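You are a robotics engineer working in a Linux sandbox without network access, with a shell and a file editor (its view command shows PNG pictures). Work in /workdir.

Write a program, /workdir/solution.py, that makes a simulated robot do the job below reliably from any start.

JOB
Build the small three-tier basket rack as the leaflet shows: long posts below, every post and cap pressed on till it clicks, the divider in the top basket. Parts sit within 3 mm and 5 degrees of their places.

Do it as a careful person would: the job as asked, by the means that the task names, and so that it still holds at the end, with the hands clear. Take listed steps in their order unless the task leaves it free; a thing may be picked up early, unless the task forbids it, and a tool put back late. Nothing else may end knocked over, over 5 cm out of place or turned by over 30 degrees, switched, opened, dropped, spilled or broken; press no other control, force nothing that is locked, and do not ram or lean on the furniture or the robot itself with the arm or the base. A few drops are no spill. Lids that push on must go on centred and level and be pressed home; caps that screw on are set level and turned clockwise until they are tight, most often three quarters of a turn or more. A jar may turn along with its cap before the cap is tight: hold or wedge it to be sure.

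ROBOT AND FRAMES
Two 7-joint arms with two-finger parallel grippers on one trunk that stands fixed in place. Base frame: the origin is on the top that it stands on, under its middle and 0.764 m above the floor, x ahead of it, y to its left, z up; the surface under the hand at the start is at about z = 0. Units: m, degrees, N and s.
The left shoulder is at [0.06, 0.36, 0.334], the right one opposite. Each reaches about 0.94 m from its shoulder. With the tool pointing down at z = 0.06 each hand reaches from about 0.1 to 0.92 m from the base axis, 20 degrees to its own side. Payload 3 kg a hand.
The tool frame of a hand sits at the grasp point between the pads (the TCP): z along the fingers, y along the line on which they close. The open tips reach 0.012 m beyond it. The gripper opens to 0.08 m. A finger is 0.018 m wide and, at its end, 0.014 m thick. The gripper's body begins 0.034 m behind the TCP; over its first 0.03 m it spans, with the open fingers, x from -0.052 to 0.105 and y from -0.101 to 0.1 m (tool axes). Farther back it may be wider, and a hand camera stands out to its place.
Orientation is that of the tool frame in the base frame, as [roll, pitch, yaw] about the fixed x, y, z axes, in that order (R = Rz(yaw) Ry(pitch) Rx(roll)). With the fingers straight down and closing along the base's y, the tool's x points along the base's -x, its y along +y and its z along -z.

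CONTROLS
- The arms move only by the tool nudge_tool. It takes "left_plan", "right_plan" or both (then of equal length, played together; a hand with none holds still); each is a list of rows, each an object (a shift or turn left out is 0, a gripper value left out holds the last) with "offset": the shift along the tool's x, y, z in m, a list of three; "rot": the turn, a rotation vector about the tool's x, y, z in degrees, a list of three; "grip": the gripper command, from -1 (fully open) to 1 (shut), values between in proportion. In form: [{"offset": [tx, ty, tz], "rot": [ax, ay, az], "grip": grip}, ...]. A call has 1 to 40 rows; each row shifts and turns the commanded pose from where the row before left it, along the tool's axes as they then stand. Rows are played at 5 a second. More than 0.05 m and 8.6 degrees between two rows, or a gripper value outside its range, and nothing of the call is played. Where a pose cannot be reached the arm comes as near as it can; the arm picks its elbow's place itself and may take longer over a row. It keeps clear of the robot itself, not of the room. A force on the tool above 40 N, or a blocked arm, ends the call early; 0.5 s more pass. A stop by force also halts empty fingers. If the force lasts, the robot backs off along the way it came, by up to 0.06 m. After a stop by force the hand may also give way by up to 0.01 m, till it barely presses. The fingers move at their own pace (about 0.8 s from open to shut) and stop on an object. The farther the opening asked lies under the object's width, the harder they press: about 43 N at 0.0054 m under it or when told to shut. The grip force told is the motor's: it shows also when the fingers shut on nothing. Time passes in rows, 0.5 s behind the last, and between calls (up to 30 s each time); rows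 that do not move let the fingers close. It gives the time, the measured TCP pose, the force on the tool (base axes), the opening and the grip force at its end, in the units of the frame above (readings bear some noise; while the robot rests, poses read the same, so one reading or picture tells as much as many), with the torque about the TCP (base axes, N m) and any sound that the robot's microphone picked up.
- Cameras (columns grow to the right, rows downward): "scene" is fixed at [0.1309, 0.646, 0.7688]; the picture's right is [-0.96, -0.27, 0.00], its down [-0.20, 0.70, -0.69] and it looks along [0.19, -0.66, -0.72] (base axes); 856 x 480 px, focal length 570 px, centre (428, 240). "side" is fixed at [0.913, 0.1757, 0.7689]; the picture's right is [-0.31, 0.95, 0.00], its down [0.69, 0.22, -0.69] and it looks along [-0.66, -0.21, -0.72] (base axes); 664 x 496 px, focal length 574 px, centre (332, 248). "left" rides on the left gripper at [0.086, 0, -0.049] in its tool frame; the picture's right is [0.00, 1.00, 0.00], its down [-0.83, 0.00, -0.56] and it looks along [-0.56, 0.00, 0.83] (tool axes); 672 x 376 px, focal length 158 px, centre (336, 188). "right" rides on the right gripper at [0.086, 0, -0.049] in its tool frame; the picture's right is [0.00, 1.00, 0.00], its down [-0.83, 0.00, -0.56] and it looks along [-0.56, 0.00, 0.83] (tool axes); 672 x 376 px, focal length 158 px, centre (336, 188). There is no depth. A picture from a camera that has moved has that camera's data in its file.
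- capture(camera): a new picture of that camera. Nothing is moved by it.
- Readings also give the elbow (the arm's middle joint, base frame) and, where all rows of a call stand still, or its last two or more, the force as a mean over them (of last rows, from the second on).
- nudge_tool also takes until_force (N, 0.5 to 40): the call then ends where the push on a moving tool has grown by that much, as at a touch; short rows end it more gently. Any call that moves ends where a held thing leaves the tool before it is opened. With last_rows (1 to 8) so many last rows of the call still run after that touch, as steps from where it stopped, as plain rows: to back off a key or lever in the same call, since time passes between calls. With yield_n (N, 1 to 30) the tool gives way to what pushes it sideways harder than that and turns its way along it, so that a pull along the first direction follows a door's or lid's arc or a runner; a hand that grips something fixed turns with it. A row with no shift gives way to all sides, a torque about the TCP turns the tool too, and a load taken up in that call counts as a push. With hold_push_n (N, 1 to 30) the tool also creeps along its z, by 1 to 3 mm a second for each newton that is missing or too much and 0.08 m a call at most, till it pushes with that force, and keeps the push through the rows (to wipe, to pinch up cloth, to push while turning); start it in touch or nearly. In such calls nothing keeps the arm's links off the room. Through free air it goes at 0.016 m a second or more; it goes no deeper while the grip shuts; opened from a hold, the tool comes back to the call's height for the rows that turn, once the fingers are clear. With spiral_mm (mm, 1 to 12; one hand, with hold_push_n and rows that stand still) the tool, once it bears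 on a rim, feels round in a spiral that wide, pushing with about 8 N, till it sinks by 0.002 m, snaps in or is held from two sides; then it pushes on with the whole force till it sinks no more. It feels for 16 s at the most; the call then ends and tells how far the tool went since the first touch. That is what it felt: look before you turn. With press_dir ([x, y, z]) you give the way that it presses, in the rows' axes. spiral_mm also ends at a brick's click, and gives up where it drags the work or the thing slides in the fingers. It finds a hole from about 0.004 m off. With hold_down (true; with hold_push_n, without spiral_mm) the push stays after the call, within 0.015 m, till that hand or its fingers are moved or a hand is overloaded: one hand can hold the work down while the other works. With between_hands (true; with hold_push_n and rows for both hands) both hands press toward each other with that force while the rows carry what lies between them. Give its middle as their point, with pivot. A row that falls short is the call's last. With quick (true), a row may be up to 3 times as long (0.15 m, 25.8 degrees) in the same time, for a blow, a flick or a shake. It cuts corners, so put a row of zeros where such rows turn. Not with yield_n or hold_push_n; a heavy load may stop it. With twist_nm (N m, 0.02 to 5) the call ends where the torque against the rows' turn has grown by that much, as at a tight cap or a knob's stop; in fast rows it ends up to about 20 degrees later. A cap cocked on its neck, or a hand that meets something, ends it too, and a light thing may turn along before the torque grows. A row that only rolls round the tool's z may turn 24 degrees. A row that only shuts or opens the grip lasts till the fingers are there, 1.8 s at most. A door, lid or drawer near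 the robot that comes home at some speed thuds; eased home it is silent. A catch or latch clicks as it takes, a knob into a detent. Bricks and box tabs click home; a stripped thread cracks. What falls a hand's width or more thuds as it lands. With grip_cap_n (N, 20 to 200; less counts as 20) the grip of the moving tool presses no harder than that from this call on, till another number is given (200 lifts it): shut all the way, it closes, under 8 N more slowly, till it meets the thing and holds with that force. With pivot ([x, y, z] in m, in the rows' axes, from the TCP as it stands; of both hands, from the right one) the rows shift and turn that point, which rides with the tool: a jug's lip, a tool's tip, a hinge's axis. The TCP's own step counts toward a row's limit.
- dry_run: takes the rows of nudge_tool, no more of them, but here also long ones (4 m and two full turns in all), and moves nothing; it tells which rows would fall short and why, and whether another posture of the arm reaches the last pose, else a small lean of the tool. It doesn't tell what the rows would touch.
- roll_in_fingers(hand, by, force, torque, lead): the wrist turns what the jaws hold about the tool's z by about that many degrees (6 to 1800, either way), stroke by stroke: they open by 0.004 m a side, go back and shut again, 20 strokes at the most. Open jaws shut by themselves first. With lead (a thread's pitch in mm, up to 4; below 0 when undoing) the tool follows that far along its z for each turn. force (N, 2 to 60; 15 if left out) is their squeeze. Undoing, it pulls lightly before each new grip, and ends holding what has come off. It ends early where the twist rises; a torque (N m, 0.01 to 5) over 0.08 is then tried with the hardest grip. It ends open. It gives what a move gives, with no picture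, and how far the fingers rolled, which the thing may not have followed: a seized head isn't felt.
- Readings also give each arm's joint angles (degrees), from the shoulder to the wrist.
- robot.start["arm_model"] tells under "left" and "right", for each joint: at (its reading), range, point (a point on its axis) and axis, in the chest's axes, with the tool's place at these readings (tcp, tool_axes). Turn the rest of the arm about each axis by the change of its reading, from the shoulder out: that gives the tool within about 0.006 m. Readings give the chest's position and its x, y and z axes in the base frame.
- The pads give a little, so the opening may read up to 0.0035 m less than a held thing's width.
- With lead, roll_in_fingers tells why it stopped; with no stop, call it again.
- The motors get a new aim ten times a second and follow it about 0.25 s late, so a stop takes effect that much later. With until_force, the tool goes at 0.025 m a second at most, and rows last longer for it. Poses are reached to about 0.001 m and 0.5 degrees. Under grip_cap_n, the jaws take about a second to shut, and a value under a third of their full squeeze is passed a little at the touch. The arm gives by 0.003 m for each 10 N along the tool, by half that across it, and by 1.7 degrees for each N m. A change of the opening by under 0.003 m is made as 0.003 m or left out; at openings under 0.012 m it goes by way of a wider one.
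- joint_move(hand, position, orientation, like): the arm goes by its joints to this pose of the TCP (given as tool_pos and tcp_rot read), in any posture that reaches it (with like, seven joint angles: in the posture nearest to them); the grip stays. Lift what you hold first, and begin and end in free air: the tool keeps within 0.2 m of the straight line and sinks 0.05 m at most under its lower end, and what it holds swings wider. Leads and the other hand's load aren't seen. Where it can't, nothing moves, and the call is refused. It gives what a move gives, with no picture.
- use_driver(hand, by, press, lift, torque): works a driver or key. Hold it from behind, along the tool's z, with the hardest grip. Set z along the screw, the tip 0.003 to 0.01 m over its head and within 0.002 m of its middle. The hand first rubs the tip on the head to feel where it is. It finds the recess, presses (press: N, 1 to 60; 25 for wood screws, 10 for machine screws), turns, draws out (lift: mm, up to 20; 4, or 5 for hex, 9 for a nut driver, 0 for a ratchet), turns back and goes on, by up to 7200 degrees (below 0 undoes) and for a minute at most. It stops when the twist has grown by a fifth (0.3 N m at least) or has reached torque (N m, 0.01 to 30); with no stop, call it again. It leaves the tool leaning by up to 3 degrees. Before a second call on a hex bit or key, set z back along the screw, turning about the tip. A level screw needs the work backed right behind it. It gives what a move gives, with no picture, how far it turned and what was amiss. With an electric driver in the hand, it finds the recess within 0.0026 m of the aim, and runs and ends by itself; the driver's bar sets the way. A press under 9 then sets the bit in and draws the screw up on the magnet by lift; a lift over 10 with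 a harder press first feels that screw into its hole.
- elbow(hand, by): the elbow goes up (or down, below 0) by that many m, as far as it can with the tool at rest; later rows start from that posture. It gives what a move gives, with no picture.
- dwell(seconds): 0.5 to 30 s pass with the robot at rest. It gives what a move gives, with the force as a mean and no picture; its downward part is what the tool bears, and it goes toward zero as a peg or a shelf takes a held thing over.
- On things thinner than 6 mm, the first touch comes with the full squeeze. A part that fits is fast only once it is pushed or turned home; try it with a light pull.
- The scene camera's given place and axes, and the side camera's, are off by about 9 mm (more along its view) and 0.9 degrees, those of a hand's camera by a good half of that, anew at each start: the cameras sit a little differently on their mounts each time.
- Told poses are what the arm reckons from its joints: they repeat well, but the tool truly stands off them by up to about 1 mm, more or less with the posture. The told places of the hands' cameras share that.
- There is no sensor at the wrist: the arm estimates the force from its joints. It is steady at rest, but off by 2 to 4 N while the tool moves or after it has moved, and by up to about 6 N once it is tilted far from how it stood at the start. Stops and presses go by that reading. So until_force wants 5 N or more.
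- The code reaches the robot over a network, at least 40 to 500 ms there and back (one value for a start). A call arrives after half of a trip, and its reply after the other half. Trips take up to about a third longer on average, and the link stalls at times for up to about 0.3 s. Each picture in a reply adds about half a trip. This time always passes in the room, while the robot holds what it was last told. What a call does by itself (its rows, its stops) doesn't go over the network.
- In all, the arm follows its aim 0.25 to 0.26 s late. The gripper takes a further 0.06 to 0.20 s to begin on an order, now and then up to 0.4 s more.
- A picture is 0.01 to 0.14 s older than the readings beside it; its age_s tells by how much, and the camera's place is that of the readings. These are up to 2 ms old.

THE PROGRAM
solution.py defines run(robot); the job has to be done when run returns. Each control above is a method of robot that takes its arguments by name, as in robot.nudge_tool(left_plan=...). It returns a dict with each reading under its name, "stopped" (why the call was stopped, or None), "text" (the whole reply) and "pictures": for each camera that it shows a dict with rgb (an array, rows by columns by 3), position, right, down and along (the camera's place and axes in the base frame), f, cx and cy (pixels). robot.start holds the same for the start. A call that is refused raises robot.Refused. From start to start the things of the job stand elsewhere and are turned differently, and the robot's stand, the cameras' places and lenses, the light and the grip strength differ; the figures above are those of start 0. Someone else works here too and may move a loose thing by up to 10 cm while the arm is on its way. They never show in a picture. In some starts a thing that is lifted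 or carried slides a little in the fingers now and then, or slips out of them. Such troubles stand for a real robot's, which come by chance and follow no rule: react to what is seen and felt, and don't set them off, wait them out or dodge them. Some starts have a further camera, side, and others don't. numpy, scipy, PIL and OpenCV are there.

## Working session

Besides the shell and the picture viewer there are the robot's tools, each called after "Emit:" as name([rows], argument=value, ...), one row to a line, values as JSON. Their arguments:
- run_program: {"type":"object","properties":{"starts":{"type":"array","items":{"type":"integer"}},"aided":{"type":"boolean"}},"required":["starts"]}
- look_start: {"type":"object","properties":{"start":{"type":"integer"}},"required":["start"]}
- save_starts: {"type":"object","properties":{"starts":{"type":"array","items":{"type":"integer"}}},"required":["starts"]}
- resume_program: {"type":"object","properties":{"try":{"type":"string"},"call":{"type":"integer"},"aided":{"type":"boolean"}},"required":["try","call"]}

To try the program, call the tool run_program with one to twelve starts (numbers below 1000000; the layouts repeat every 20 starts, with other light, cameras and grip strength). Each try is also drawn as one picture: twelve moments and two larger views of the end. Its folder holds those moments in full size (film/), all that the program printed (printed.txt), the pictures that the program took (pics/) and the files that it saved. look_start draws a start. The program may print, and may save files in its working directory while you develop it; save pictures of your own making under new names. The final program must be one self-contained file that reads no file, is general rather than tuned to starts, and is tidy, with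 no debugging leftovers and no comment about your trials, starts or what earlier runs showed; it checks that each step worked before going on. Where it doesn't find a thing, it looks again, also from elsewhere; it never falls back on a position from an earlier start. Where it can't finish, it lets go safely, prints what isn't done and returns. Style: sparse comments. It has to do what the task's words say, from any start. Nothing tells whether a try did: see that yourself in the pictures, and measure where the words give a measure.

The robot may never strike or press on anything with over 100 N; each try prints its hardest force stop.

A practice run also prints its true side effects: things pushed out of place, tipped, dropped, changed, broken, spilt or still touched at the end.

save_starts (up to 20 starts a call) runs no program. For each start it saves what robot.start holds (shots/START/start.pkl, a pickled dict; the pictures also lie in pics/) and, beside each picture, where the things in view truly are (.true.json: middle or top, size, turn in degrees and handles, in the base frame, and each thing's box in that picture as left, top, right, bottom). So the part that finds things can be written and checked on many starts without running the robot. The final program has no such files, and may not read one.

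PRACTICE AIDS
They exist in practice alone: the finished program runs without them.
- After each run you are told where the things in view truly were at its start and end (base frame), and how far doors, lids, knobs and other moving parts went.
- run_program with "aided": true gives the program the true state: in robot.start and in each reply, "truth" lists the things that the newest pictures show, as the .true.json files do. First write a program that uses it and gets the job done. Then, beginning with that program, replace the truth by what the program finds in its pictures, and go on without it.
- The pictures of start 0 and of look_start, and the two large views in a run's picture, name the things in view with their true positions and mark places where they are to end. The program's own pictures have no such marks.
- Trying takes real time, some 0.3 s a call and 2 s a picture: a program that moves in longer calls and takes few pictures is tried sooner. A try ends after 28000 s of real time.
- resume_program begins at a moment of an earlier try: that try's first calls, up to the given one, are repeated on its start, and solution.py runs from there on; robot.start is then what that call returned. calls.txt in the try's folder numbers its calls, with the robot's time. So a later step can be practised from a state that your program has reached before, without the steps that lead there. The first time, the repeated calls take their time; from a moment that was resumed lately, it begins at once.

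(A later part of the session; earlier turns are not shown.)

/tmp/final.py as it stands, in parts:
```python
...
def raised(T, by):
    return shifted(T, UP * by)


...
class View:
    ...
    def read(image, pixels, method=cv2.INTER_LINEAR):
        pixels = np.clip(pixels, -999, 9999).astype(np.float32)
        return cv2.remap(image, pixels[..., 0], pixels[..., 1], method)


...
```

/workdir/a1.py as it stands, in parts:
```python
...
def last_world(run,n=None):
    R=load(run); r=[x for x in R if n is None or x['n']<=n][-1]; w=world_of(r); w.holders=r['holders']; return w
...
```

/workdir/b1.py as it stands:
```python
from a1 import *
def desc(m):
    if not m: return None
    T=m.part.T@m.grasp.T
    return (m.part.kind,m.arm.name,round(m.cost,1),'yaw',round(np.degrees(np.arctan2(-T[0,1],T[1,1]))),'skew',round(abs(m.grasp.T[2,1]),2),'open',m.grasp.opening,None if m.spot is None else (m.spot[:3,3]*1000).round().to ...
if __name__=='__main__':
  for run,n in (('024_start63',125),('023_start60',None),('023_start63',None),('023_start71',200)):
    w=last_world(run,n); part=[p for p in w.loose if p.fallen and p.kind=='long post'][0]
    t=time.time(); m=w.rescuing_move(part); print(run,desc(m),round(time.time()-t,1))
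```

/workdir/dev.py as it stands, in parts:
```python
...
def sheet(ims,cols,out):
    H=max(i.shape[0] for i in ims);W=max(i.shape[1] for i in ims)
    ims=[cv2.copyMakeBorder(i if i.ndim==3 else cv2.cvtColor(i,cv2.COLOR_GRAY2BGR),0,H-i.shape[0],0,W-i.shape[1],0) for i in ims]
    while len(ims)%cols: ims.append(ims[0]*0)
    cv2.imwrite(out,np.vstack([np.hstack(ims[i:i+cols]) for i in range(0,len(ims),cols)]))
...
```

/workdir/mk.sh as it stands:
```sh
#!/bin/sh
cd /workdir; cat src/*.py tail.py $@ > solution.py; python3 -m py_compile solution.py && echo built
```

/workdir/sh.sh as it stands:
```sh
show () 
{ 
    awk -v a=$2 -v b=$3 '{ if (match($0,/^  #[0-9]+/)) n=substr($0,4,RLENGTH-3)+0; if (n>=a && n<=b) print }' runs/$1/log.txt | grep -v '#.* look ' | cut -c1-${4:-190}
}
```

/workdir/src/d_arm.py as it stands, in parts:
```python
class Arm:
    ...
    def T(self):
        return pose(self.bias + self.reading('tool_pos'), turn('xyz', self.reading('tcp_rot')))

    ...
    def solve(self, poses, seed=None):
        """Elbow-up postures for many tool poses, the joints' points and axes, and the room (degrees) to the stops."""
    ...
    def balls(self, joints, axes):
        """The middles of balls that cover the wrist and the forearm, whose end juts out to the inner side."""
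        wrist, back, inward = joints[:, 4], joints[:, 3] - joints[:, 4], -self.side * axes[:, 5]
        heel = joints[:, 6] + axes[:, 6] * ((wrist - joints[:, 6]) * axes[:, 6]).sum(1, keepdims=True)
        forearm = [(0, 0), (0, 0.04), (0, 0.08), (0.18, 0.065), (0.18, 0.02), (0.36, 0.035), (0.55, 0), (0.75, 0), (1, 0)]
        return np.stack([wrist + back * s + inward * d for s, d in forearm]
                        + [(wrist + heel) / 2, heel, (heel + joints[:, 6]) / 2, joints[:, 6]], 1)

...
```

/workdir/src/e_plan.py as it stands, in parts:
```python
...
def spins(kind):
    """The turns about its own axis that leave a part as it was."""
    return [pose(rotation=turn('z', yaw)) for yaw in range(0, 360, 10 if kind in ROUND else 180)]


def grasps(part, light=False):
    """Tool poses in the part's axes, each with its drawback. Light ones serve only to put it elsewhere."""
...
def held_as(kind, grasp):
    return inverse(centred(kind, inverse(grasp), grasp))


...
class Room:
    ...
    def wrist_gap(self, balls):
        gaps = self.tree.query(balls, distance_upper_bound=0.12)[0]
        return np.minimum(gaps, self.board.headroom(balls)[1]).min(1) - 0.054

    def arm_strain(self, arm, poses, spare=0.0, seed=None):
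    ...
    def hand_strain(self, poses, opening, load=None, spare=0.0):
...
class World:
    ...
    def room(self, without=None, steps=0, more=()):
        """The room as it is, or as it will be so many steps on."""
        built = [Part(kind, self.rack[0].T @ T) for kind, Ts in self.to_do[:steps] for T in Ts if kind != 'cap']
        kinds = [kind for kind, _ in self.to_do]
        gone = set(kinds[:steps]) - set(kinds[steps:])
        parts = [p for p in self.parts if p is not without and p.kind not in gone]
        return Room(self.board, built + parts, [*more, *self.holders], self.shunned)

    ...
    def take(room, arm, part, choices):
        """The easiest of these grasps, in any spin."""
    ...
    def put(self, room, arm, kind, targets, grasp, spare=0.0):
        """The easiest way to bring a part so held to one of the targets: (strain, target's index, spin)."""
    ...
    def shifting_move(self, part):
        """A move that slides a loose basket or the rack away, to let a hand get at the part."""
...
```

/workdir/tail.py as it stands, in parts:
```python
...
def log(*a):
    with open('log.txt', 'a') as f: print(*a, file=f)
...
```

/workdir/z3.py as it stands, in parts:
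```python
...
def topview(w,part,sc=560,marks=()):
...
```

```bash
cd /workdir && python3 lg.py 025 72 75 78 79 81 82 83 | cut -c1-330 | grep -v -E "^#[0-9]+ (take (long post|short post|cap) [LR] c[0-9.]+ (s |\*snap |put_down )*(ok )?|press_pair \*snap \*snap )$"
```

```text
== 025_start72
upd missing [] 
#295 take basket L c3.4  INJECT basket 
#313 TROUBLE in mount: left arm: the held thing left the tool upd missing ['cap', 'cap'] upd missing ['cap']  lies [('basket', [292, 202, 40], 5), ('cap', [386, 173, 21], 0)] 
#388 shift basket [291.6 202.5  39.6] right cost 0.1 yaw -173 pit upd missing []  lies [('basket', [263, 191, 39], 5), ('cap', [385, 173, 21], 0), ('cap', [362, 294, 20], 0)] 
#420 take basket R c1.6 s[2.0, -0.4, -0.6, -2.0, 2.8, 0.4] s[-1.7, 0.3, 1.3, 1.0, -0.8, -0.6] s[1.8, 1.7, -1.0, -0.0, -0.1, -1.0] s[-0.9, -3.7, -0.1, -2.4, -0.0, 2.0] s s[0.7, 1.9, -0.4, 0.4, 0.2, 0.6] s[-0.2, -1.8, -0.0, -0.7, 0.0, -0.3] s s s s s[-1.9, 2.6, 0.6, 1.3, -1.2, -1.3] s[1.6, -3.4, -0.7, -2.1, 1.1, 1.5] s s s[0.5, -1
#550 TROUBLE in mount: the basket does not go on s[-1.3, -0.0, 0.9, -0.5, -0.5, 2.6] s[-0.1, -1.4, -0.1, -0.6, 0.0, -2.4] s[1.1, 4.0, 0.2, 1.2, 0.3, -2.6]  lies [('basket', [373, -70, 242], 10), ('cap', [386, 173, 21], 0), ('cap', [362, 294, 21], 0)] put_down s[1.3, -3.1, -1.4, -0.4, 0.4, 1.8] upd missing []  lies [('cap', [385,
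#615 take basket R c2.8 s s s  adopt basket apart 1.2 [-0.5 -0.  -0.8 -0.2 -0. ] ok 
#677 take short post L c2.6  INJECT short post 
#700 TROUBLE in mount: left arm: the held thing left the tool upd missing ['short post']  adopt short post apart 125.9 [-25.8 104.7 -33.9 -80.5 -53.1] upd missing []  lies [('cap', [362, 294, 21], 0), ('short post', [294, 46, 117], 90)] 
#808 take short post R c2.0 s  gripped 14.6 as [   5.5    0.2   13.6   -5.7 -104.9    4.8] 
#816 hand_over  s s s *snap ok 
#915 take short post L c2.8 *thud [#926 stopped in row 9 (left hand): the held thing left the tool; the commanded pose is now the ] 
#926 TROUBLE in mount: left arm: stopped in row 9 (left hand): the held thing left the tool; the commanded pose is now the measured one upd missing []  lies [('cap', [361, 294, 21], 0), ('short post', [254, -175, 51], 0)] 
#973 take short post L c3.5 s s s[4.5, -0.4, -4.1, 0.2, 1.8, 0.1] 
#1005 TROUBLE in mount: the left hand met something s s[-4.5, 0.5, 5.5, -0.3, 0.0, -0.2] s[0.7, -0.3, -1.8, 0.2, -1.7, 0.1]  lies [('short post', [308, 107, 248], 31), ('cap', [362, 295, 21], 0)] s s s *snap ok 
#1046 take basket L c4.7 s s s  adopt basket apart 1.4 [ 1.   0.4 -0.2 -0.1  0.2] ok 
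#1259 take divider L c4.0 s[1.4, -0.2, 1.7, 0.5, 3.5, 0.0] s 
#1301 TROUBLE in mount: the divider does not sit in its place  adopt divider apart 32.4 [  8.6  -0.7  16.7  -2.2 -17.5] upd missing []  lies [('divider', [309, 22, 219], 18)] 
#1320 take divider L c0.6 s s  adopt divider apart 2.0 [-0.2 -0.5  1.9 -0.7  0.1] ok
end ['  #1371 t1992 ']
== 025_start75
upd missing [] 
#283 take basket R c3.3  INJECT basket 
#298 TROUBLE in mount: right arm: the held thing left the tool upd missing []  lies [('basket', [392, 305, 33], 0)] 
#317 take basket L c3.8 s s s  adopt basket apart 0.8 [ 0.4 -0.2  0.2 -0.   0.4] ok 
#423 take short post L c2.7 [#445 stopped in row 4 (left hand): the held thing left the tool; the commanded pose is now the ] 
#445 TROUBLE in mount: left arm: stopped in row 4 (left hand): the held thing left the tool; the commanded pose is now the measured one upd missing []  lies [('short post', [252, -193, 51], 0)] 
#460 take short post L c2.3  INJECT short post *thud 
#473 TROUBLE in mount: left arm: the held thing left the tool upd missing []  lies [('short post', [302, -131, 54], 1)] 
#565 TROUBLE in mount: the left arm falls short 
#569 TROUBLE in survey: the left arm falls short 
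#573 TROUBLE in survey: the left arm falls short 
#577 TROUBLE in survey: the left arm falls short s s s  lies [('short post', [302, -142, 248], 31), ('short post', [302, -131, 53], 1)] put_down s  lies [('short post', [302, -131, 52], 1)] 
#657 take short post L c3.6 s[2.1, -0.5, -0.2, 0.4, -0.1, 0.4] s s s s s[-1.8, 0.3, 1.7, -0.3, 0.0, -0.3] *snap ok 
#712 take basket R c5.5 s s  adopt basket apart 1.3 [-0.3 -0.8 -0.3 -0.2 -0.2] ok 
#795 take cap L c3.9 *thud [#812 stopped in row 7 (left hand): the held thing left the tool; the commanded pose is now the ] 
#812 TROUBLE in mount: left arm: stopped in row 7 (left hand): the held thing left the tool; the commanded pose is now the measured one upd missing []  lies [('cap', [463, 119, 18], 90)] 
#830 take cap L c9.9 s  gripped 17.7 as [-17.6   0.3   7.6 105.3   7.7 137.5] s s ok 
#923 press_pair *snap 
#948 take divider R c4.1 s[1.7, -0.9, 1.3, 1.1, 2.2, 0.1] s  adopt divider apart 1.7 [-0.6  0.1  1.2  0.1  0.5] ok
end ['  #998 t1590 r']
== 025_start78
upd missing [] 
#364 take basket R c2.6 s  INJECT basket 
#384 TROUBLE in mount: right arm: the held thing left the tool s[1.5, 0.0, 3.9, 0.1, -0.3, 0.0] s s  lies [('basket', [311, 157, 238], 11)] s[-2.3, -0.1, 0.1, -0.1, 0.4, 0.1] s[1.8, 0.2, 1.0, 0.9, 0.0, 0.0] s  adopt basket apart 1.8 [-0.8  0.3 -1.  -0.3  0. ] ok 
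#656 take basket L c3.3 s s s[1.5, -0.0, -1.8, -1.1, 0.2, -1.0]  adopt basket apart 0.6 [-0.4 -0.2 -0.1  0.2  0.1] ok 
#694 take cap R c3.7  INJECT cap *thud 
#715 TROUBLE in mount: right arm: the held thing left the tool upd missing []  lies [('cap', [372, -40, 20], 0)] 
#843 shift basket [311.2  71.9 197.8] right cost 1.2 yaw 90 pitch  lies [('cap', [372, -41, 20], 0)] 
#881 take cap R c3.0 s s s s[0.1, 0.1, 2.4, -0.0, 0.1, -0.0] *snap ok 
#927 take divider R c2.6 s[4.1, 0.1, 1.1, -0.4, 2.8, 0.0] s[20.5, 0.1, -1.9, -0.3, 24.1, -0.3] s[-21.2, -0.2, 2.1, 0.8, -24.1, 0.1] 
#951 TROUBLE in mount: the divider has swung in the fingers s s[-1.5, 0.6, 0.8, -1.0, -2.3, -0.3] s  lies [('divider', [313, 136, 272], 7)] s[-3.1, 0.0, -2.2, 0.4, -2.4, 0.0] s[23.5, 0.4, -0.8, -0.9, 26.4, -0.4] 
#985 TROUBLE in mount: the divider has swung in the fingers s[-19.8, 0.0, 2.7, 0.4, -23.4, 0.0] s[23.8, 1.0, -5.8, -1.3, 28.9, -1.0] s[-27.5, -1.5, 4.2, 1.4, -31.2, 1.7]  lies [('divider', [311, 134, 324], 9)] s[3.3, 0.2, 1.9, 0.2, 1.6, -0.4] s  adopt divider apart 1.2 [-0.3  0.3  1.   0.2 -1.6] ok
end ['  #1032 t1476 ']
== 025_start79
upd missing [] 
#205 take long post R c2.2 *thud [#216 stopped in row 7 (right hand): the held thing left the tool; the commanded pose is now the] 
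#216 TROUBLE in mount: right arm: stopped in row 7 (right hand): the held thing left the tool; the commanded pose is now the measured one upd missing []  lies [('long post', [309, 175, 60], 0)] 
#370 take basket R c2.8  INJECT basket *thud 
#386 TROUBLE in mount: right arm: the held thing left the tool upd missing ['cap'] upd missing ['cap']  lies [('basket', [326, 302, 45], 9)] 
#471 take basket L c2.9 s s s  adopt basket apart 1.0 [ 0.2 -0.5 -0.2 -0.   0.3] ok 
#708 take short post L c3.6  INJECT short post 
#719 TROUBLE in mount: left arm: the held thing left the tool upd missing ['cap'] upd missing []  lies [('short post', [259, -144, 51], 0), ('cap', [305, 238, 21], 0)] 
#863 take basket L c4.3 s s s  adopt basket apart 1.0 [-0.1  0.4 -0.6 -0.   0.2] ok 
#914 TROUBLE in take: the cap is no longer where it was upd missing []  lies [('cap', [305, 238, 21], 0), ('cap', [494, 335, 21], 0)] 
#1015 take cap R c4.4 [#1036 stopped in row 4 (right hand): the held thing left the tool; the commanded pose is now the] 
#1036 TROUBLE in mount: right arm: stopped in row 4 (right hand): the held thing left the tool; the commanded pose is now the measured one upd missing []  lies [('cap', [496, 334, 21], 0), ('cap', [306, 294, 19], 90)] 
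#1054 take cap L c2.9 s[1.1, 0.6, -0.1, -0.1, 2.5, 0.2]  gripped 17.2 as [   8.     0.6   18.1    0.1 -117.5    0.3] put_down s upd missing []  lies [('cap', [495, 335, 21], 0), ('cap', [298, 301, 19], 90)] 
#1100 take cap L c1.5 s  gripped 17.5 as [  10.     0.3   14.4   -0.1 -120.8    0.1] put_down *thud [#1117 stopped in row 9 (left hand): the held thing left the tool; the commanded pose is now the ] 
#1117 TROUBLE in put_down: left arm: stopped in row 9 (left hand): the held thing left the tool; the commanded pose is now the measured one upd missing []  lies [('cap', [494, 336, 21], 0), ('cap', [286, 335, 19], 90)] 
#1134 take cap L c1.6 s[1.2, -0.1, 0.2, -0.1, 3.2, 0.1]  gripped 17.5 as [   3.3   -0.1   19.7    0.1 -131.6    0. ] put_down s[1.3, 0.2, 1.8, 0.0, -1.0, -0.0] upd missing []  lies [('cap', [494, 335, 21], 0), ('cap', [300, 339, 24], 1)] 
#1183 take cap R c4.8 s[-0.2, -0.5, 1.6, 0.1, 0.0, 0.0] s s *snap ok 
Traceback (most recent call last): 
RuntimeError: development time limit
end ['  #1250 t2000 ']
== 025_start81
upd missing [] 
#162 take long post R c2.3 s[-0.3, 0.6, 1.8, -0.3, 0.0, -0.0] s s ok 
#300 take basket R c2.9 s s s  adopt basket apart 1.1 [0.6 0.3 0.  0.1 0.4] ok 
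#498 take short post L c2.9  INJECT short post *thud 
#511 TROUBLE in mount: left arm: the held thing left the tool upd missing []  lies [('short post', [254, -368, 50], 0)] 
#590 take short post L c2.9 s[-2.1, 0.1, 0.8, 0.0, -2.5, -0.0] s s *snap ok 
#619 take basket R c4.5  INJECT basket 
#639 TROUBLE in mount: right arm: the held thing left the tool s s[-3.6, 4.4, 3.8, 1.3, -1.2, -1.6] s[3.0, -4.2, 2.2, 0.9, 2.9, 1.7]  lies [('basket', [327, 32, 327], 14)] 
#657 TROUBLE in mount: the basket met something over the rack s  lies [('basket', [317, -93, 327], 14)] put_down s[-0.3, -0.1, -6.1, -1.8, -3.3, 0.0] 
#672 TROUBLE in put_down: the basket does not rest where it was left 
#692 take basket R c3.1 s[7.6, 0.3, -0.8, 0.2, 0.1, 0.1] s s s s s s s s s s s s s s s 
#812 TROUBLE in mount: the basket does not go on s s[-15.4, 0.2, -0.7, -0.4, -0.2, -0.4] s[6.2, -0.1, 0.7, 0.4, 0.2, 0.2]  lies [('basket', [308, 39, 283], 11)] put_down s 
#857 take basket L c4.2 s[-0.3, -0.4, 1.7, 1.8, 0.1, 0.1] s[0.1, 1.1, -2.3, -1.5, 0.1, 0.0] s  adopt basket apart 0.6 [ 0.3  0.1 -0.2  0.1  0.1] ok 
#1070 take divider L c4.0 s s s[-0.8, 0.1, -1.4, 0.1, -2.4, -0.2]  adopt divider apart 1.8 [ 1.   0.2  1.3 -0.3  0.2] ok
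end ['  #1127 t1654 ']
== 025_start82
upd missing [] 
#100 take cap R c1.3 put_down *thud [#112 stopped in row 13 (right hand): the held thing left the tool; the commanded pose is now th] 
#112 TROUBLE in put_down: right arm: stopped in row 13 (right hand): the held thing left the tool; the commanded pose is now the measured one upd missing []  lies [('cap', [502, 81, 19], 90)] 
#124 take cap L c2.1 s[0.2, -0.1, -0.2, -0.0, 2.2, 0.1]  gripped 17.3 as [   7.5   -0.1   17.7   -7.9 -117.3    4.9] put_down s upd missing []  lies [('cap', [480, 81, 18], 90)] 
#164 take cap L c2.3 s[0.7, 0.0, -0.5, -0.1, 2.5, 0.2]  gripped 17.3 as [   8.     0.    18.5   -0.3 -117.7    0.4] put_down s upd missing []  lies [('cap', [480, 100, 18], 90)] 
#200 take cap L c2.3 s[0.7, 0.0, -0.1, -0.1, 2.3, 0.1]  gripped 17.5 as [   7.7    0.    18.3   -8.1 -117.3    5.1] put_down s upd missing []  lies [('cap', [482, 98, 18], 90)] 
#231 take cap L c2.2 s  gripped 17.5 as [   3.4   -0.3   16.3   -8.7 -119.7    5.1] put_down s upd missing []  lies [('cap', [481, 100, 19], 90)] 
#265 take cap L c2.2 s[0.8, 0.1, 0.0, 0.0, 2.7, -0.0]  gripped 17.5 as [   6.9    0.1   18.3   -8.2 -118.8    4.7] put_down s[-0.0, -0.1, 0.6, -0.0, -2.2, 0.0] upd missing []  lies [('cap', [288, -276, 20], 0)] 
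#524 take basket R c2.7 s s s  adopt basket apart 0.6 [ 0.3  0.3 -0.2  0.2  0.2] ok 
#789 take basket R c3.3 s  INJECT basket 
#813 TROUBLE in mount: right arm: the held thing left the tool s[1.2, -0.9, 1.7, 2.1, 0.1, 1.2] s[-1.3, -0.5, 1.2, -2.1, -0.5, -0.3] s[-0.4, -0.1, 2.0, 0.7, 1.6, 0.5]  lies [('basket', [365, -66, 278], 11), ('cap', [288, -278, 20], 0)] s[1.2, -0.4, -3.5, 1.2, -1.8, 0.4] s s  adopt basket apart 0.7 [ 0.3 -0.1 -0.3 -0.2  0. ] ok 
#931 take cap L c3.8  INJECT cap *thud 
#942 TROUBLE in mount: left arm: the held thing left the tool upd missing []  lies [('cap', [286, -274, 20], 0)] 
#1028 take divider L c4.5 s s  adopt divider apart 2.6 [-2.4 -0.1  1.   0.7  1.2] ok
end ['  #1071 t1721 ']
== 025_start83
upd missing [] 
#311 take basket R c2.8  INJECT basket 
#329 TROUBLE in mount: right arm: the held thing left the tool  adopt basket apart 131.2 [ -5.6   5.6 -49.6 -81.8 -20.1] upd missing []  lies [('basket', [321, 31, 89], 58)] 
#445 take basket L c0.6 s[-0.7, 0.1, 1.8, 0.6, -0.7, 0.2] s s  adopt basket apart 0.7 [ 0.   0.3 -0.2 -0.  -0.1] ok 
#565 take short post L c2.8 s[-1.8, -0.3, 1.0, 0.4, -2.4, -0.1] s s s *snap ok 
#642 take basket L c4.3 s s s  adopt basket apart 0.8 [ 0.3  0.1 -0.4  0.2 -0.1] ok 
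#825 take divider L c4.2 s  INJECT divider 
#841 TROUBLE in mount: the left hand met something  adopt divider apart 31.8 [-8.6  0.4 16.1 27.6 -0.6] upd missing []  lies [('divider', [308, 22, 218], 18)] 
#855 take divider L c0.5 s[0.6, 0.2, -1.3, -0.1, 2.4, -0.2] s  adopt divider apart 2.8 [-2.3  0.1  1.2  0.5  1.2] ok
end ['  #899 t1179 l']
```

```bash
cd /workdir && cat > dm.py <<'E'
# montage of the pictures taken at given calls: dm.py RUN_startN:call,call ...
import sys,glob
from PIL import Image, ImageDraw
ims=[]
for a in sys.argv[1:]:
    run,cs=a.split(':')
    caps=[int(l.split()[0]) for l in open(f'runs/{run}/calls.txt') if 'capture' in l]
    fs=sorted((f for f in glob.glob(f'runs/{run}/pics/*.png') if '/000_' not in f),key=lambda f:int(f.split('/')[-1].split('_')[0]))
    for c in cs.split(','):
        i=next(i for i,n in enumerate(caps) if n>=int(c.rstrip('+')))+c.count('+')
        im=Image.open(fs[i]).convert('RGB').crop((60,0,612,340)); ImageDraw.Draw(im).text((4,4),f'{run} #{caps[i]}',fill=(255,255,0)); ims.append(im)
n=3 if len(ims)>4 else 2
m=Image.new('RGB',(552*n,340*((len(ims)+n-1)//n)))
for i,im in enumerate(ims): m.paste(im,(552*(i%n),340*(i//n)))
m.save('v/t.png')
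E
python3 dm.py 025_start74:634,634+ 025_start76:363,363+ 025_start80:348,348+ 025_start77:725,725+ 025_start73:800
```

```text
(no output)
```

View /workdir/v/t.png

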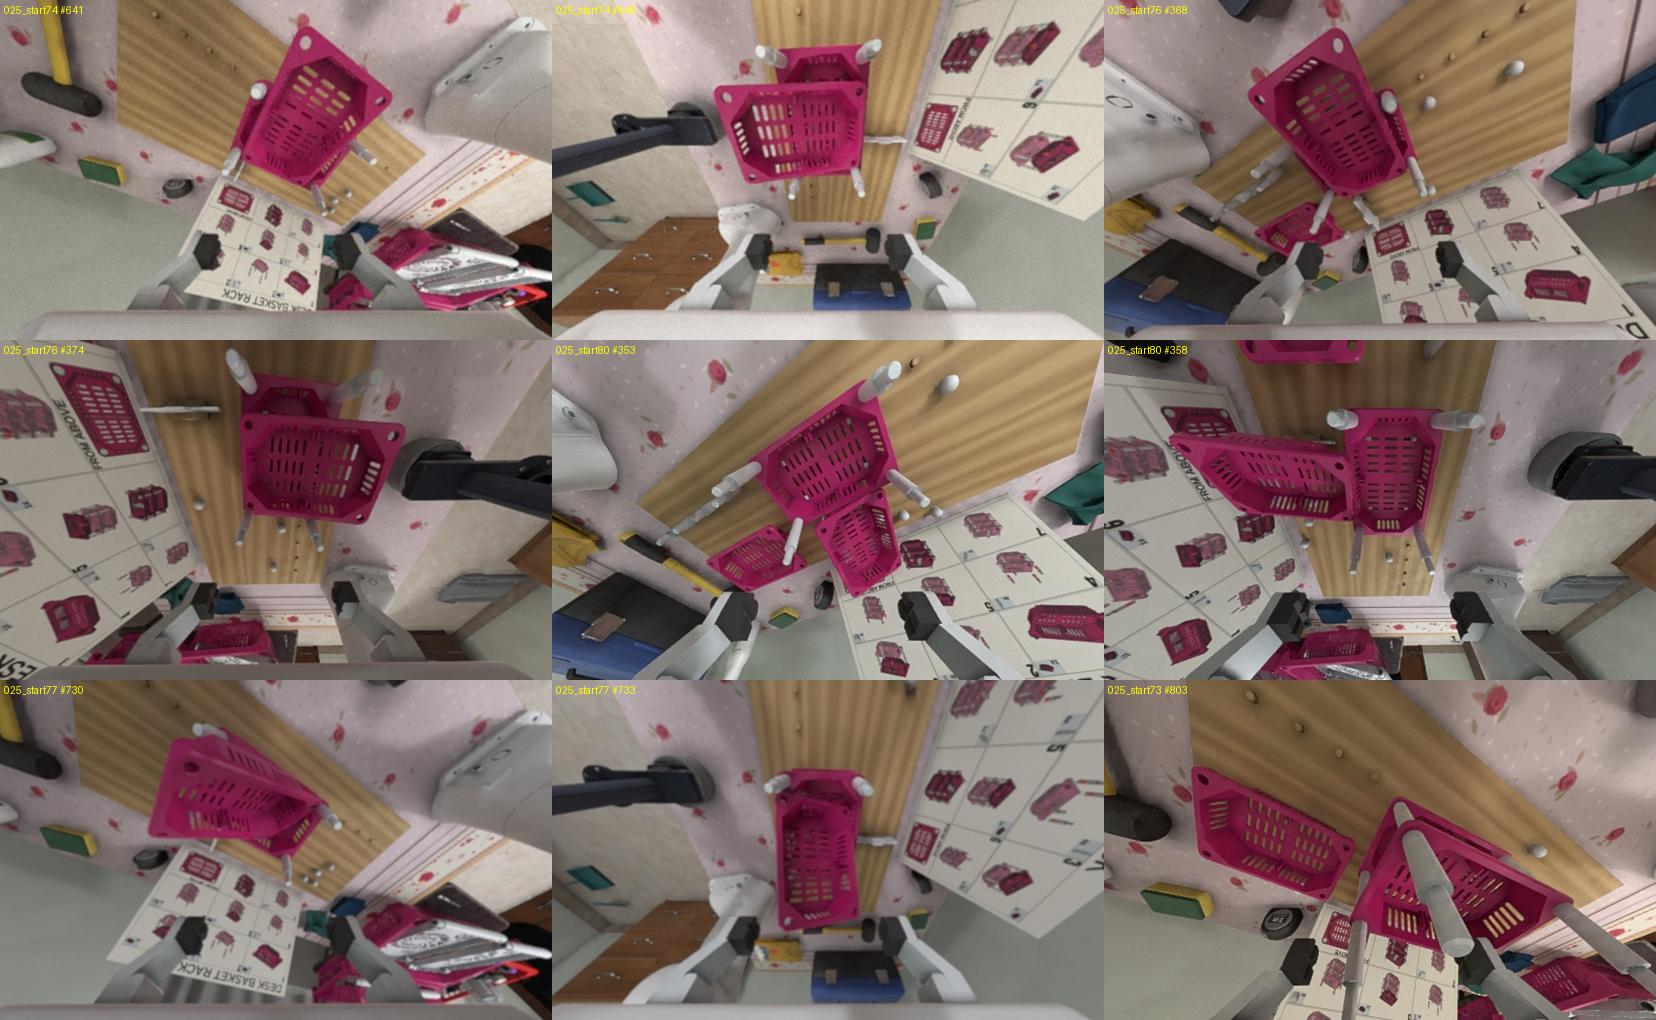

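```bash
cd /workdir && cat > nd.py <<'E'
import glob,re,collections
tot=collections.Counter(); drops=collections.Counter()
for d in sorted(glob.glob('runs/0[12]*_start*')):
    try: L=open(d+'/log.txt').read().splitlines()
    except OSError: continue
    kind=None; t0=None; inj=False; n=0
    for l in L:
        if l.startswith('take '): kind=l[5:].split('[')[0].strip(); t0=None; inj=False; tot[kind]+=1; n+=1
        if 'INJECT' in l: inj=True
        m=re.match(r'  #(\d+) t(\d+) (\S+) \[([^\]]*)\].* w([\d.]+)',l)
        if m and kind:
            if t0 is None and float(m[5])<19 and (kind!='divider' or float(m[5])<6): t0=int(m[2]); p0=m[4]
            if 'held thing left' in l and not inj:
                drops[kind]+=1; print(d[5:],kind,'carry',n,'dt',int(m[2])-(t0 or 0),'from',p0,'at',m[4],m[3]); inj=True
print(tot,drops)
E
python3 nd.py
```

```text
013_start2 basket carry 5 dt 13 from 400.4 621.4 501.3 at 333.6 236.4 248.6 r14
013_start2 basket carry 6 dt 72 from 393.6 291.7  56.4 at 378.2  13.9 226.3 r2
016_start0 basket carry 5 dt 10 from 398.7 620.9 499.9 at 347.3 264.3  85.3 r3
016_start2 cap carry 6 dt 4 from 296.4 180.8  24.9 at 255.1 253.4 139.2 r11
016_start2 basket carry 14 dt 1 from  472.3 -298.1   55.3 at  471.8 -297.9   85.4 r3
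016_start2 basket carry 15 dt 106 from  448.7 -301.8   56.8 at 305.1  17.9 320.  r10
016_start7 long post carry 4 dt 3 from 254.2 153.9  82.  at 253.9 138.7 197.  r18
019_start1 basket carry 6 dt 26 from 252.3  34.7 198.2 at 325.8 112.8 248.2 r13
020_start2 basket 1 0.17451253398439032 carry 1 dt 8 from  425.7 -183.1   40.  at  422.6 -183.1   66.4 l6
020_start22 basket 0 0.15201958548480987 carry 7 dt 7 from  416.7 -149.5   56.1 at  417.2 -148.4   66.7 l6
021_start41 short post carry 12 dt 17 from  254.8 -368.8   63.1 at  380.3 -305.3  261.2 l13
021_start41 cap carry 19 dt 3 from 511.1  77.1  26.1 at 510.2  77.6 236.4 l7
021_start47 cap carry 2 dt 7 from  296.8 -232.8   32.3 at 422.2 -68.1 151.6 l11
021_start57 cap carry 7 dt 5 from 460.4  32.5  24.6 at 477.6 131.3 140.9 l5
022_start0 cap carry 2 dt 2 from 448.    5.5  30.3 at 448.1   5.3  60.2 r3
025_start72 short post carry 13 dt 5 from  260.2 -294.7   64.8 at  254.7 -174.8  241.8 l9
025_start73 long post carry 3 dt 4 from 260.3  95.9  83.  at 335.2  42.1 197.8 r9
025_start73 long post carry 6 dt 3 from 258.8 147.2  83.2 at 259.2 146.6 198.3 r4
025_start75 short post carry 10 dt 3 from  251.2 -193.6   63.6 at  251.5 -193.6  179.1 l4
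025_start75 cap carry 19 dt 6 from 420.8 259.1  24.3 at 360.  122.9 259.9 l8
025_start79 long post carry 5 dt 4 from 260.1 235.   83.  at 331.6 147.4 231.4 r10
025_start79 cap carry 23 dt 3 from 304.8 236.6  26.8 at 304.9 236.8 178.2 r8
025_start79 cap carry 25 dt 12 from 304.7 296.6  26.4 at 302.7 299.3 302.3 l15
025_start80 short post carry 13 dt 3 from  259.7 -294.5   64.  at  259.5 -294.7  178.7 l4
025_start82 cap carry 1 dt 6 from 413.2  39.4  23.8 at 434.3  75.9 139.3 r15
Counter({'cap': 362, 'long post': 358, 'short post': 171, 'basket': 91, 'divider': 35, 'basket 0 3.1316907262012967': 4, 'basket 0 3.131760702530815': 4, 'basket 0 0.17406635613519494': 3, 'basket 1 3.3663612726066874': 2, 'basket 0 3.1079857887688767': 2, 'basket 1 1.0770567348787112': 2, 'basket 0 0.07261258033735707': 2, 'basket 1 0.33756507675113157': 2, 'basket 1 3.409912833441617': 2, 'basket 1 3.318817058711514': 1, 'basket 1 3.3778125387376425': 1, 'basket 1 3.517799731198579': 1, 'basket 1 3.531312773790001': 1, 'basket 0 3.118119804701901': 1, 'basket 0 3.1173047222891426': 1, 'basket 1 0.5479205302713248': 1, 'basket 1 1.072507613930529': 1, 'basket 1 1.090233400996185': 1, 'basket 1 1.0717167360993174': 1, 'basket 0 1.541048598941027': 1, 'basket 0 1.53735512119351': 1, 'basket 0 1.4110637712907361': 1, 'basket 0 1.4097957372850372': 1, 'basket 1 0.17451253398439032': 1, 'basket 1 0.06325659387629053': 1, 'basket 1 0.06414453841033353': 1, 'basket 1 0.06918141599135517': 1, 'basket 1 0.14466489082442746': 1, 'basket 1 0.08504786452743139': 1, 'basket 0 0.07216858379612467': 1, 'basket 0 0.07246474954141614': 1, 'basket 1 3.3656768307203486': 1, 'basket 1 3.644931005958445': 1, 'basket 1 3.4592443162289914': 1, 'basket 1 3.326780700289124': 1, 'basket 1 3.2582064268157716': 1, 'basket 1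 3.300344744439891': 1, 'basket 0 3.1039123600486547': 1, 'basket 0 3.1057186105351904': 1, 'basket 0 3.10506720582153': 1, 'basket 0 3.1054026534149433': 1, 'basket 1 0.5498252670130838': 1, 'basket 1 1.0738396588841572': 1, 'basket 1 1.0861481587958461': 1, 'basket 1 1.081728205908567': 1, 'basket 1 1.0928211250049897': 1, 'basket 1 1.0689880129319753': 1, 'basket 0 1.3333757630838814': 1, 'basket 0 1.468325438417319': 1, 'basket 0 1.4638352749962755': 1, 'basket 0 1.3470724206365943': 1, 'basket 1 0.16379945909767388': 1, 'basket 1 0.2712887485819895': 1, 'basket 1 0.34483469259874167': 1, 'basket 1 0.2516229935383167': 1, 'basket 0 0.15201958548480987': 1, 'basket 1 3.501991185223213': 1, 'basket 1 3.4409270415352293': 1, 'basket 1 3.453405650814144': 1, 'basket 1 3.466423423442045': 1, 'basket 1 3.4799401834468564': 1, 'basket 1 3.493915540200622': 1, 'basket 1 3.5007254316008183': 1, 'basket 1 3.3849922489339104': 1, 'basket 1 3.3971996037844416': 1, 'basket 1 3.423092073633815': 1}) Counter({'cap': 9, 'basket': 6, 'long post': 4, 'short post': 4, 'basket 1 0.17451253398439032': 1, 'basket 0 0.15201958548480987': 1})
```

```bash
cd /workdir && ./mk.sh && cat z3.py | head -60; cat > b2.py <<'E'
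from b1 import *
w=last_world('025_start73',830)
part=[p for p in w.loose if p.kind=='basket'][0]; print(part.middle, w.rack[0].middle, [k for k,_ in w.to_do])
kind,slots=w.to_do[0]; targets=[w.rack[0].T@T for T in slots]; room=w.room(part)
for arm in w.arms:
    for g in grasps(part):
        m=w.take(room,arm,part,[g]); p=w.put(room,arm,kind,targets,held_as(kind,g.T))[0]
        print(arm.name,(g.T[:3,3]*1000).round(),g.T[:3,0].round(2),round(m.cost,1),round(p,1))
E
python3 b2.py 0
```

```text
built
from y3 import *
def topview(w,part,sc=560,marks=()):
    im=np.full((int(0.55*sc),int(0.86*sc),3),235,np.uint8)
    P=lambda p:np.c_[(0.43-p[:,1])*sc,(0.6-p[:,0])*sc].round().astype(np.int32)
    cv2.fillConvexPoly(im,cv2.convexHull(P(w.board.top)),(120,170,205))
    cv2.polylines(im,[P(apply(w.board.leaflet,[(0,-0.2,0),(0,0.2,0)]))],False,(0,0,0),1)
    for h in w.holders: cv2.fillConvexPoly(im,cv2.convexHull(P(h)),(90,90,90))
    for p in sorted(w.parts,key=lambda p:p.span[1]):
        for h in p.hulls[:2]:
            cv2.fillConvexPoly(im,cv2.convexHull(P(h)),(0,160,0) if p is part else ((90,30,190) if p in w.rack else (140,90,230)) if p.shape.pink else (255,255,255))
    for h in part.hulls: cv2.fillConvexPoly(im,cv2.convexHull(P(h)),(0,160,0))
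    for c in COLUMNS[:40],COLUMNS[len(COLUMNS)//2:][:40]: cv2.polylines(im,[P(c)],True,(0,0,0),1)
    return im
if __name__=='__main__':
  ims=[]
  for kind,N,pick in (('long post',8,(0,1,3,5,6,7)),('short post',8,(0,4,7))):
    S=list(states(kind))
    for n in range(N):
        w,part=scenario(kind,S)
        if n in pick: ims.append(topview(w,part))
  sheet(ims,3,'v/z3.png')
[ 0.41 -0.31  0.03] [ 0.32 -0.1   0.04] ['basket', 'cap', 'divider']
left [-25.  58. -16.] [-1.  0.  0.] inf 0.1
left [-25.  57. -18.] [-0.97  0.05  0.25] inf 0.1
left [-25.  58. -17.] [-0.99 -0.03 -0.14] inf 0.7
left [-25.  58. -16.] [ 1. -0.  0.] inf 0.4
left [-25.  57. -18.] [0.97 0.05 0.25] inf inf
left [-25.  58. -17.] [ 0.99 -0.03 -0.14] inf inf
left [ 25.  58. -16.] [-1.  0.  0.] inf 0.3
left [ 25.  57. -18.] [-0.97  0.05  0.25] inf inf
left [ 25.  58. -17.] [-0.99 -0.03 -0.14] inf 1.2
left [ 25.  58. -16.] [ 1. -0.  0.] inf 0.2
left [ 25.  57. -18.] [0.97 0.05 0.25] inf 0.1
left [ 25.  58. -17.] [ 0.99 -0.03 -0.14] inf 0.8
left [-90.   0. -16.] [-0. -1.  0.] inf 0.4
left [-90.   0. -18.] [-0.05 -0.97  0.25] inf inf
left [-90.   0. -17.] [ 0.03 -0.99 -0.14] inf 0.8
left [-90.   0. -16.] [0. 1. 0.] inf 0.5
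left [-90.   0. -18.] [-0.05  0.97  0.25] inf inf
left [-90.   0. -17.] [ 0.03  0.99 -0.14] inf 0.9
right [-25.  58. -16.] [-1.  0.  0.] inf inf
right [-25.  57. -18.] [-0.97  0.05  0.25] inf 0.9
right [-25.  58. -17.] [-0.99 -0.03 -0.14] inf inf
right [-25.  58. -16.] [ 1. -0.  0.] inf 0.3
right [-25.  57. -18.] [0.97 0.05 0.25] inf inf
right [-25.  58. -17.] [ 0.99 -0.03 -0.14] inf inf
right [ 25.  58. -16.] [-1.  0.  0.] inf 1.2
right [ 25.  57. -18.] [-0.97  0.05  0.25] inf inf
right [ 25.  58. -17.] [-0.99 -0.03 -0.14] inf inf
right [ 25.  58. -16.] [ 1. -0.  0.] inf 0.2
right [ 25.  57. -18.] [0.97 0.05 0.25] inf 0.1
right [ 25.  58. -17.] [ 0.99 -0.03 -0.14] inf 0.8
right [-90.   0. -16.] [-0. -1.  0.] inf 0.5
right [-90.   0. -18.] [-0.05 -0.97  0.25] inf inf
right [-90.   0. -17.] [ 0.03 -0.99 -0.14] inf 0.9
right [-90.   0. -16.] [0. 1. 0.] inf 0.4
right [-90.   0. -18.] [-0.05  0.97  0.25] inf inf
right [-90.   0. -17.] [ 0.03  0.99 -0.14] inf 0.9
```

```bash
cd /workdir && cat > b2.py <<'E'
from b1 import *
w=last_world('025_start73',830)
part=[p for p in w.loose if p.kind=='basket'][0]; print(part.middle*1000, w.rack[0].middle*1000, [k for k,_ in w.to_do], w.board.T[:3,3], w.board.half)
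kind,slots=w.to_do[0]; targets=[w.rack[0].T@T for T in slots]; room=w.room(part)
for arm in w.arms:
    for g in grasps(part)[::3]+grasps(part)[1::3]:
      for spin in spins('basket'):
        T=part.T@spin@g.T; sh=np.array([raised(T,h) for h in np.arange(0,0.23,0.04)])
        q,j,ax,r=arm.solve(sh)
        if np.isfinite(room.hand_strain(sh,g.opening)).all(): print(arm.name,(T[:3,3]*1000).round(),'yaw',round(np.degrees(np.arctan2(-T[0,1],T[1,1]))),'p',round(np.degrees(np.arcsin(T[2,0]))),'hand',room.hand_strain(sh,g.opening).max().round(1),'room',r.min().round(),q[0].round(),'gap',(room.wrist_gap(arm.balls(j,ax)).min()*1000).round(), room.arm_strain(arm,sh).max().round(1))
t=time.time(); print(w.shifting_move(part),time.time()-t)
sheet([topview(w,part,900)],1,'v/t.png')
E
python3 b2.py 0
```

```text
[ 413.92 -311.56   32.74] [320.64 -99.14  43.81] ['basket', 'cap', 'divider'] [ 0.35 -0.07  0.01] [0.17 0.38]
left [ 356. -337.   39.] yaw 91 p 0 hand 0.0 room 21.0 [  56.   60.   18.   71.  -34.   50. -182.] gap -16.0 inf
left [ 356. -337.   39.] yaw -89 p 0 hand 0.0 room 39.0 [ 56.  60.  18.  71. -34.  50.  -2.] gap -16.0 inf
left [ 356. -287.   39.] yaw 91 p 0 hand 0.0 room 21.0 [  53.   52.   17.   87.  -36.   43. -180.] gap -47.0 inf
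left [ 357. -337.   37.] yaw 91 p 15 hand 0.0 room 20.0 [  53.   56.   16.   85.  -37.   26. -179.] gap -50.0 inf
left [ 357. -337.   37.] yaw -89 p 15 hand 0.0 room 9.0 [ 64.  75.  16.  40. -32.  79.  -8.] gap 6.0 inf
left [ 356. -287.   37.] yaw 91 p 15 hand 0.7 room 18.0 [  52.   49.   13.   98.  -38.   19. -177.] gap -17.0 inf
right [ 356. -337.   39.] yaw 91 p 0 hand 0.0 room -7.0 [ -7.  15.  16. 175.  15. -22. -97.] gap 7.0 inf
right [ 356. -337.   39.] yaw -89 p 0 hand 0.0 room -7.0 [ -7.  15.  16. 175.  15. -22.  82.] gap 7.0 inf
right [ 356. -287.   39.] yaw 91 p 0 hand 0.0 room -6.0 [  1.  16.  22. 173.  29. -21. -97.] gap -23.0 inf
right [ 357. -337.   37.] yaw 91 p 15 hand 0.0 room -4.0 [ -48.   15.   44.  163. -105.   25.    8.] gap 44.0 inf
right [ 357. -337.   37.] yaw -89 p 15 hand 0.0 room -5.0 [ 114.  -31. -118.  173.   30.  -20.   49.] gap 37.0 inf
right [ 356. -287.   37.] yaw 91 p 15 hand 0.7 room -1.0 [  1.  11.   7. 161. -94.  18.  12.] gap 2.0 inf
None 2.310837984085083
```

View /workdir/v/t.png

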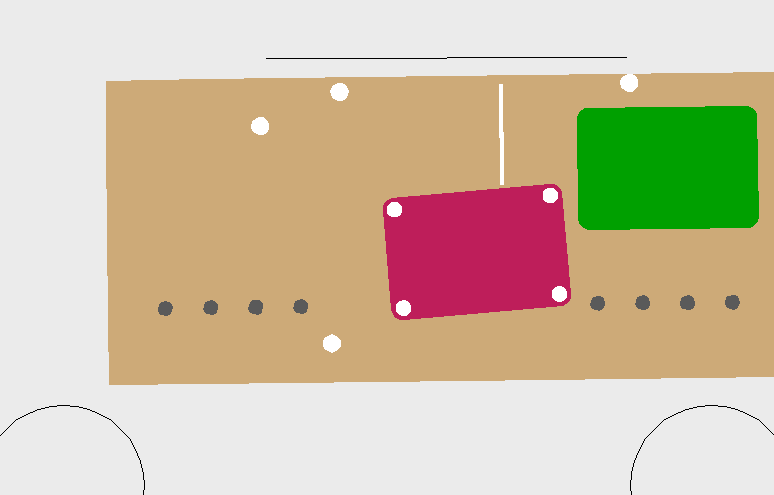

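```bash
cd /workdir && . ./sh.sh; show 025_start82 124 164 200 | grep -v -E "rack \[|^update|^find|parts \["; grep -n -E "^take cap|^put_down|truth (est|cap)" runs/025_start82/log.txt | head -24 | cut -c1-200
```

```text
  #124 t223 r9 [387.8  77.5 178.8] F[ 0.7  0.5 -1.5] w80.0  [  32   13   21  128   -7   40 -152] 
  note lies [('cap', [502, 81, 19], 90)]
  truth cap est [501.7  80.7  18.8] axis [-0.99 -0.16  0.  ] true [503.  80.  18.] {'yaw': -83.0, 'tilt': 85}
  planned in 8 s
take cap [501.7  80.7  18.8] left cost 2.1 yaw -166 pitch 30 lean 90 open 36 spot [477.5  23.   13.7] lean 30
  #126 t236 r2 [387.7  77.5 178.8] F[ 0.6  0.6 -1.5] w80.0   
  #127 t239 r11 [ 392.3 -148.2  281.6] F[-0.5 -0.8 -1.6] w80.0  [  20  -24   13  151    6   53 -105] 
  #128 t242 r12 [ 397.4 -395.8  395.2] F[ 0.4 -0.5 -1.8] w80.0  [-10 -40   3 146   2  74 -56] 
  #129 t245 r11 [ 402.2 -621.1  498.5] F[-0.3 -1.5 -1.9] w80.0  [-34 -23  -2 118  -1  85  -7] 
  #130 t247 rjoint_move [ 402.2 -620.7  498.9] F[ 0.4 -0.2 -1.4] w80.0  [ -3 -26 -27 118 -12  86   3] 
  #131 t250 l13 [439.5 394.7 352.7] F[1.  0.3 0.4] w35.7  [ 19 -26 -18 139 -15  77 -44] 
  #132 t252 ljoint_move [439.2 394.4 352.6] F[0.3 0.2 0.6] w35.7  [ -2 -24   0 139  -8  75 -51] 
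  #133 t255 l12 [476.8 190.6 218. ] F[-0.3 -0.1  0.4] w35.7  [ 15  -4  14 143 -31  49 -76] 
  #134 t257 l7 [497.2  79.5 144.9] F[0.9 1.9 0.6] w35.7   
  #135 t258 ljoint_move [497.2  79.4 145. ] F[-0.1  1.5  0.5] w35.7  [ 30  12   6 137 -63  32 -77] 
  #136 t260 l4 [497.8  79.   54.7] F[1.5 1.8 0.3] w35.7   
recheck 
  #138 t262 ljoint_move [497.8  79.3  54.8] F[2.4 1.  1.4] w35.7  [ 54  27 -19 132 -69  20 -66] 
  truth est [503.2  80.8  18.8] axis [-0.99 -0.16  0.  ] true [503.  80.  18.] {'yaw': -83.0, 'tilt': 85}
  #139 t263 l1 [499.2  78.7  47. ] F[0.2 0.4 1.7] w35.7   
  #140 t265 l4 [498.6  79.6  30.9] F[-0.9  0.4  0.7] w35.7 u9  
  #141 t266 l1 [498.6  79.5  31. ] F[-0.8  1.1  1.3] w17.3   
  #142 t268 l3 [498.6  79.2  61.2] F[-0.1 -0.3  0.3] w17.3   
  sight hold change [ 0.2 -0.1 -0.2 -0.   2.2  0.1]
  note gripped 17.3 as [   7.5   -0.1   17.7   -7.9 -117.3    4.9]
put_down 
  #144 t272 l4 [498.1  79.7 155.1] F[0.2 0.7 1.1] w17.3   
  #145 t274 l5 [476.2  77.5 155.3] F[-0.5  2.9  0.5] w17.3   
  #146 t275 ljoint_move [476.5  77.4 155. ] F[-0.8  0.1  1.4] w17.3  [ 28   9  10 139 -54  34 -66] 
  #147 t277 l4 [476.2  77.2  55.4] F[-0.3  2.2  1.2] w17.3   
  sight hold change [-0.1 -0.2  0.1  0.  -0.2 -0. ]
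  #149 t278 l2 [476.3  76.9  50.7] F[-0.7  1.3  2.5] w17.3   
  #150 t280 l5 [476.1  76.9  34.9] F[ 0.2 -0.2  1.3] w17.3 u9  
  #151 t282 l13 [476.   77.1  31.8] F[0.7 0.8 0. ] w17.3 u5  stopped in row 7 (left hand): the force on the tool changed by as much as was asked; the commanded pose now lies on the row's line, as far 
let_go 
  #152 t283 l1 [476.1  77.2  31.8] F[0.6 0.9 0. ] w17.3   
  #153 t284 l1 [476.1  77.2  31.7] F[ 0.8  0.9 -0.3] w27.2   
  #154 t285 l3 [476.1  77.3  64.2] F[-1.1  1.8  0.5] w27.2   
survey 
  #155 t287 l4 [476.6  77.4 139.7] F[-1.3  0.6  0.1] w79.8   
  #156 t289 l8 [452.5  77.6 150.1] F[1.1 0.1 0. ] w79.8   
  #157 t292 l10 [422.2  78.1 164.3] F[2.6 1.3 0. ] w79.8  [ 27   6  11 137  -2  48   1] 
  #158 t295 l11 [387.9  79.  179.9] F[ 3.4 -0.7  0.2] w79.8  [ 28  -5  13 150   2  35  70] 
  #160 t298 l9 [388.1  78.8 179.7] F[ 0.  -0.3 -1. ] w79.8  [ 30  -4  11 150   1  35  10] 
  #161 t300 l9 [388.2  78.8 179.7] F[ 1.3 -0.5  0.9] w79.8  [ 33  -4   8 150   1  35 -50] 
  #163 t303 l9 [388.3  78.7 179.7] F[ 0.4 -0.6  0.4] w79.8  [  35   -4    6  150    1   35 -110] 
  #164 t306 l9 [388.2  78.8 179.1] F[ 1.   0.7 -1.2] w79.8  [  37   -4    3  150    0   35 -169] 
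108:take cap [413.9  39.5  20.6] right cost 1.3 yaw 170 pitch -0 lean 0 open 27 spot [460. 120.   9.] lean 0
118:put_down 
142:  truth cap est [501.7  80.7  18.8] axis [-0.99 -0.16  0.  ] true [503.  80.  18.] {'yaw': -83.0, 'tilt': 85}
144:take cap [501.7  80.7  18.8] left cost 2.1 yaw -166 pitch 30 lean 90 open 36 spot [477.5  23.   13.7] lean 30
159:  truth est [503.2  80.8  18.8] axis [-0.99 -0.16  0.  ] true [503.  80.  18.] {'yaw': -83.0, 'tilt': 85}
167:put_down 
198:  truth cap est [480.3  81.1  18.3] axis [-0.92 -0.39  0.  ] true [480.  80.  18.] {'yaw': -67.0, 'tilt': 87}
200:take cap [480.3  81.1  18.3] left cost 2.3 yaw -142 pitch 30 lean 90 open 36 spot [ 283.9 -220.    13.7] lean 30
209:  truth est [479.4  80.4  18.3] axis [-0.93 -0.38  0.  ] true [480.  80.  18.] {'yaw': -67.0, 'tilt': 87}
217:put_down 
250:  truth cap est [479.9 100.3  18.3] axis [-0.82 -0.57  0.  ] true [479.  99.  18.] {'yaw': -56.0, 'tilt': 90}
252:take cap [479.9 100.3  18.3] left cost 2.3 yaw -141 pitch 30 lean 90 open 36 spot [ 283.9 -220.    13.7] lean 30
259:  truth est [479.1  99.7  18.3] axis [-0.82 -0.57  0.  ] true [479.  99.  18.] {'yaw': -56.0, 'tilt': 90}
267:put_down 
297:  truth cap est [482.3  97.8  18.3] axis [-0.81 -0.58  0.  ] true [482.  97.  18.] {'yaw': -54.0, 'tilt': 87}
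299:take cap [482.3  97.8  18.3] left cost 2.2 yaw -155 pitch 30 lean 90 open 32 spot [ 283.9 -220.    13.7] lean 30
306:  truth est [481.5  97.3  18.3] axis [-0.83 -0.56  0.  ] true [482.  97.  18.] {'yaw': -54.0, 'tilt': 87}
314:put_down 
347:  truth cap est [481.  100.   18.6] axis [-0.79 -0.61  0.  ] true [481.  99.  18.] {'yaw': -53.0, 'tilt': 90}
349:take cap [481.  100.   18.6] left cost 2.2 yaw -153 pitch 30 lean 90 open 32 spot [ 360.7 -143.9   13.7] lean 30
356:  truth est [480.4  99.6  18.6] axis [-0.79 -0.61  0.  ] true [481.  99.  18.] {'yaw': -53.0, 'tilt': 90}
364:put_down 
406:  truth cap est [ 287.7 -276.4   20.2] axis [-0.  0.  1.] true [ 288. -277.   20.] {'yaw': -43.0, 'tilt': 0}
738:take cap [296.1 181.3  20.8] right cost 1.7 yaw -100 pitch -10 lean 0 open 27 spot [300. 300.   9.] lean 0
```

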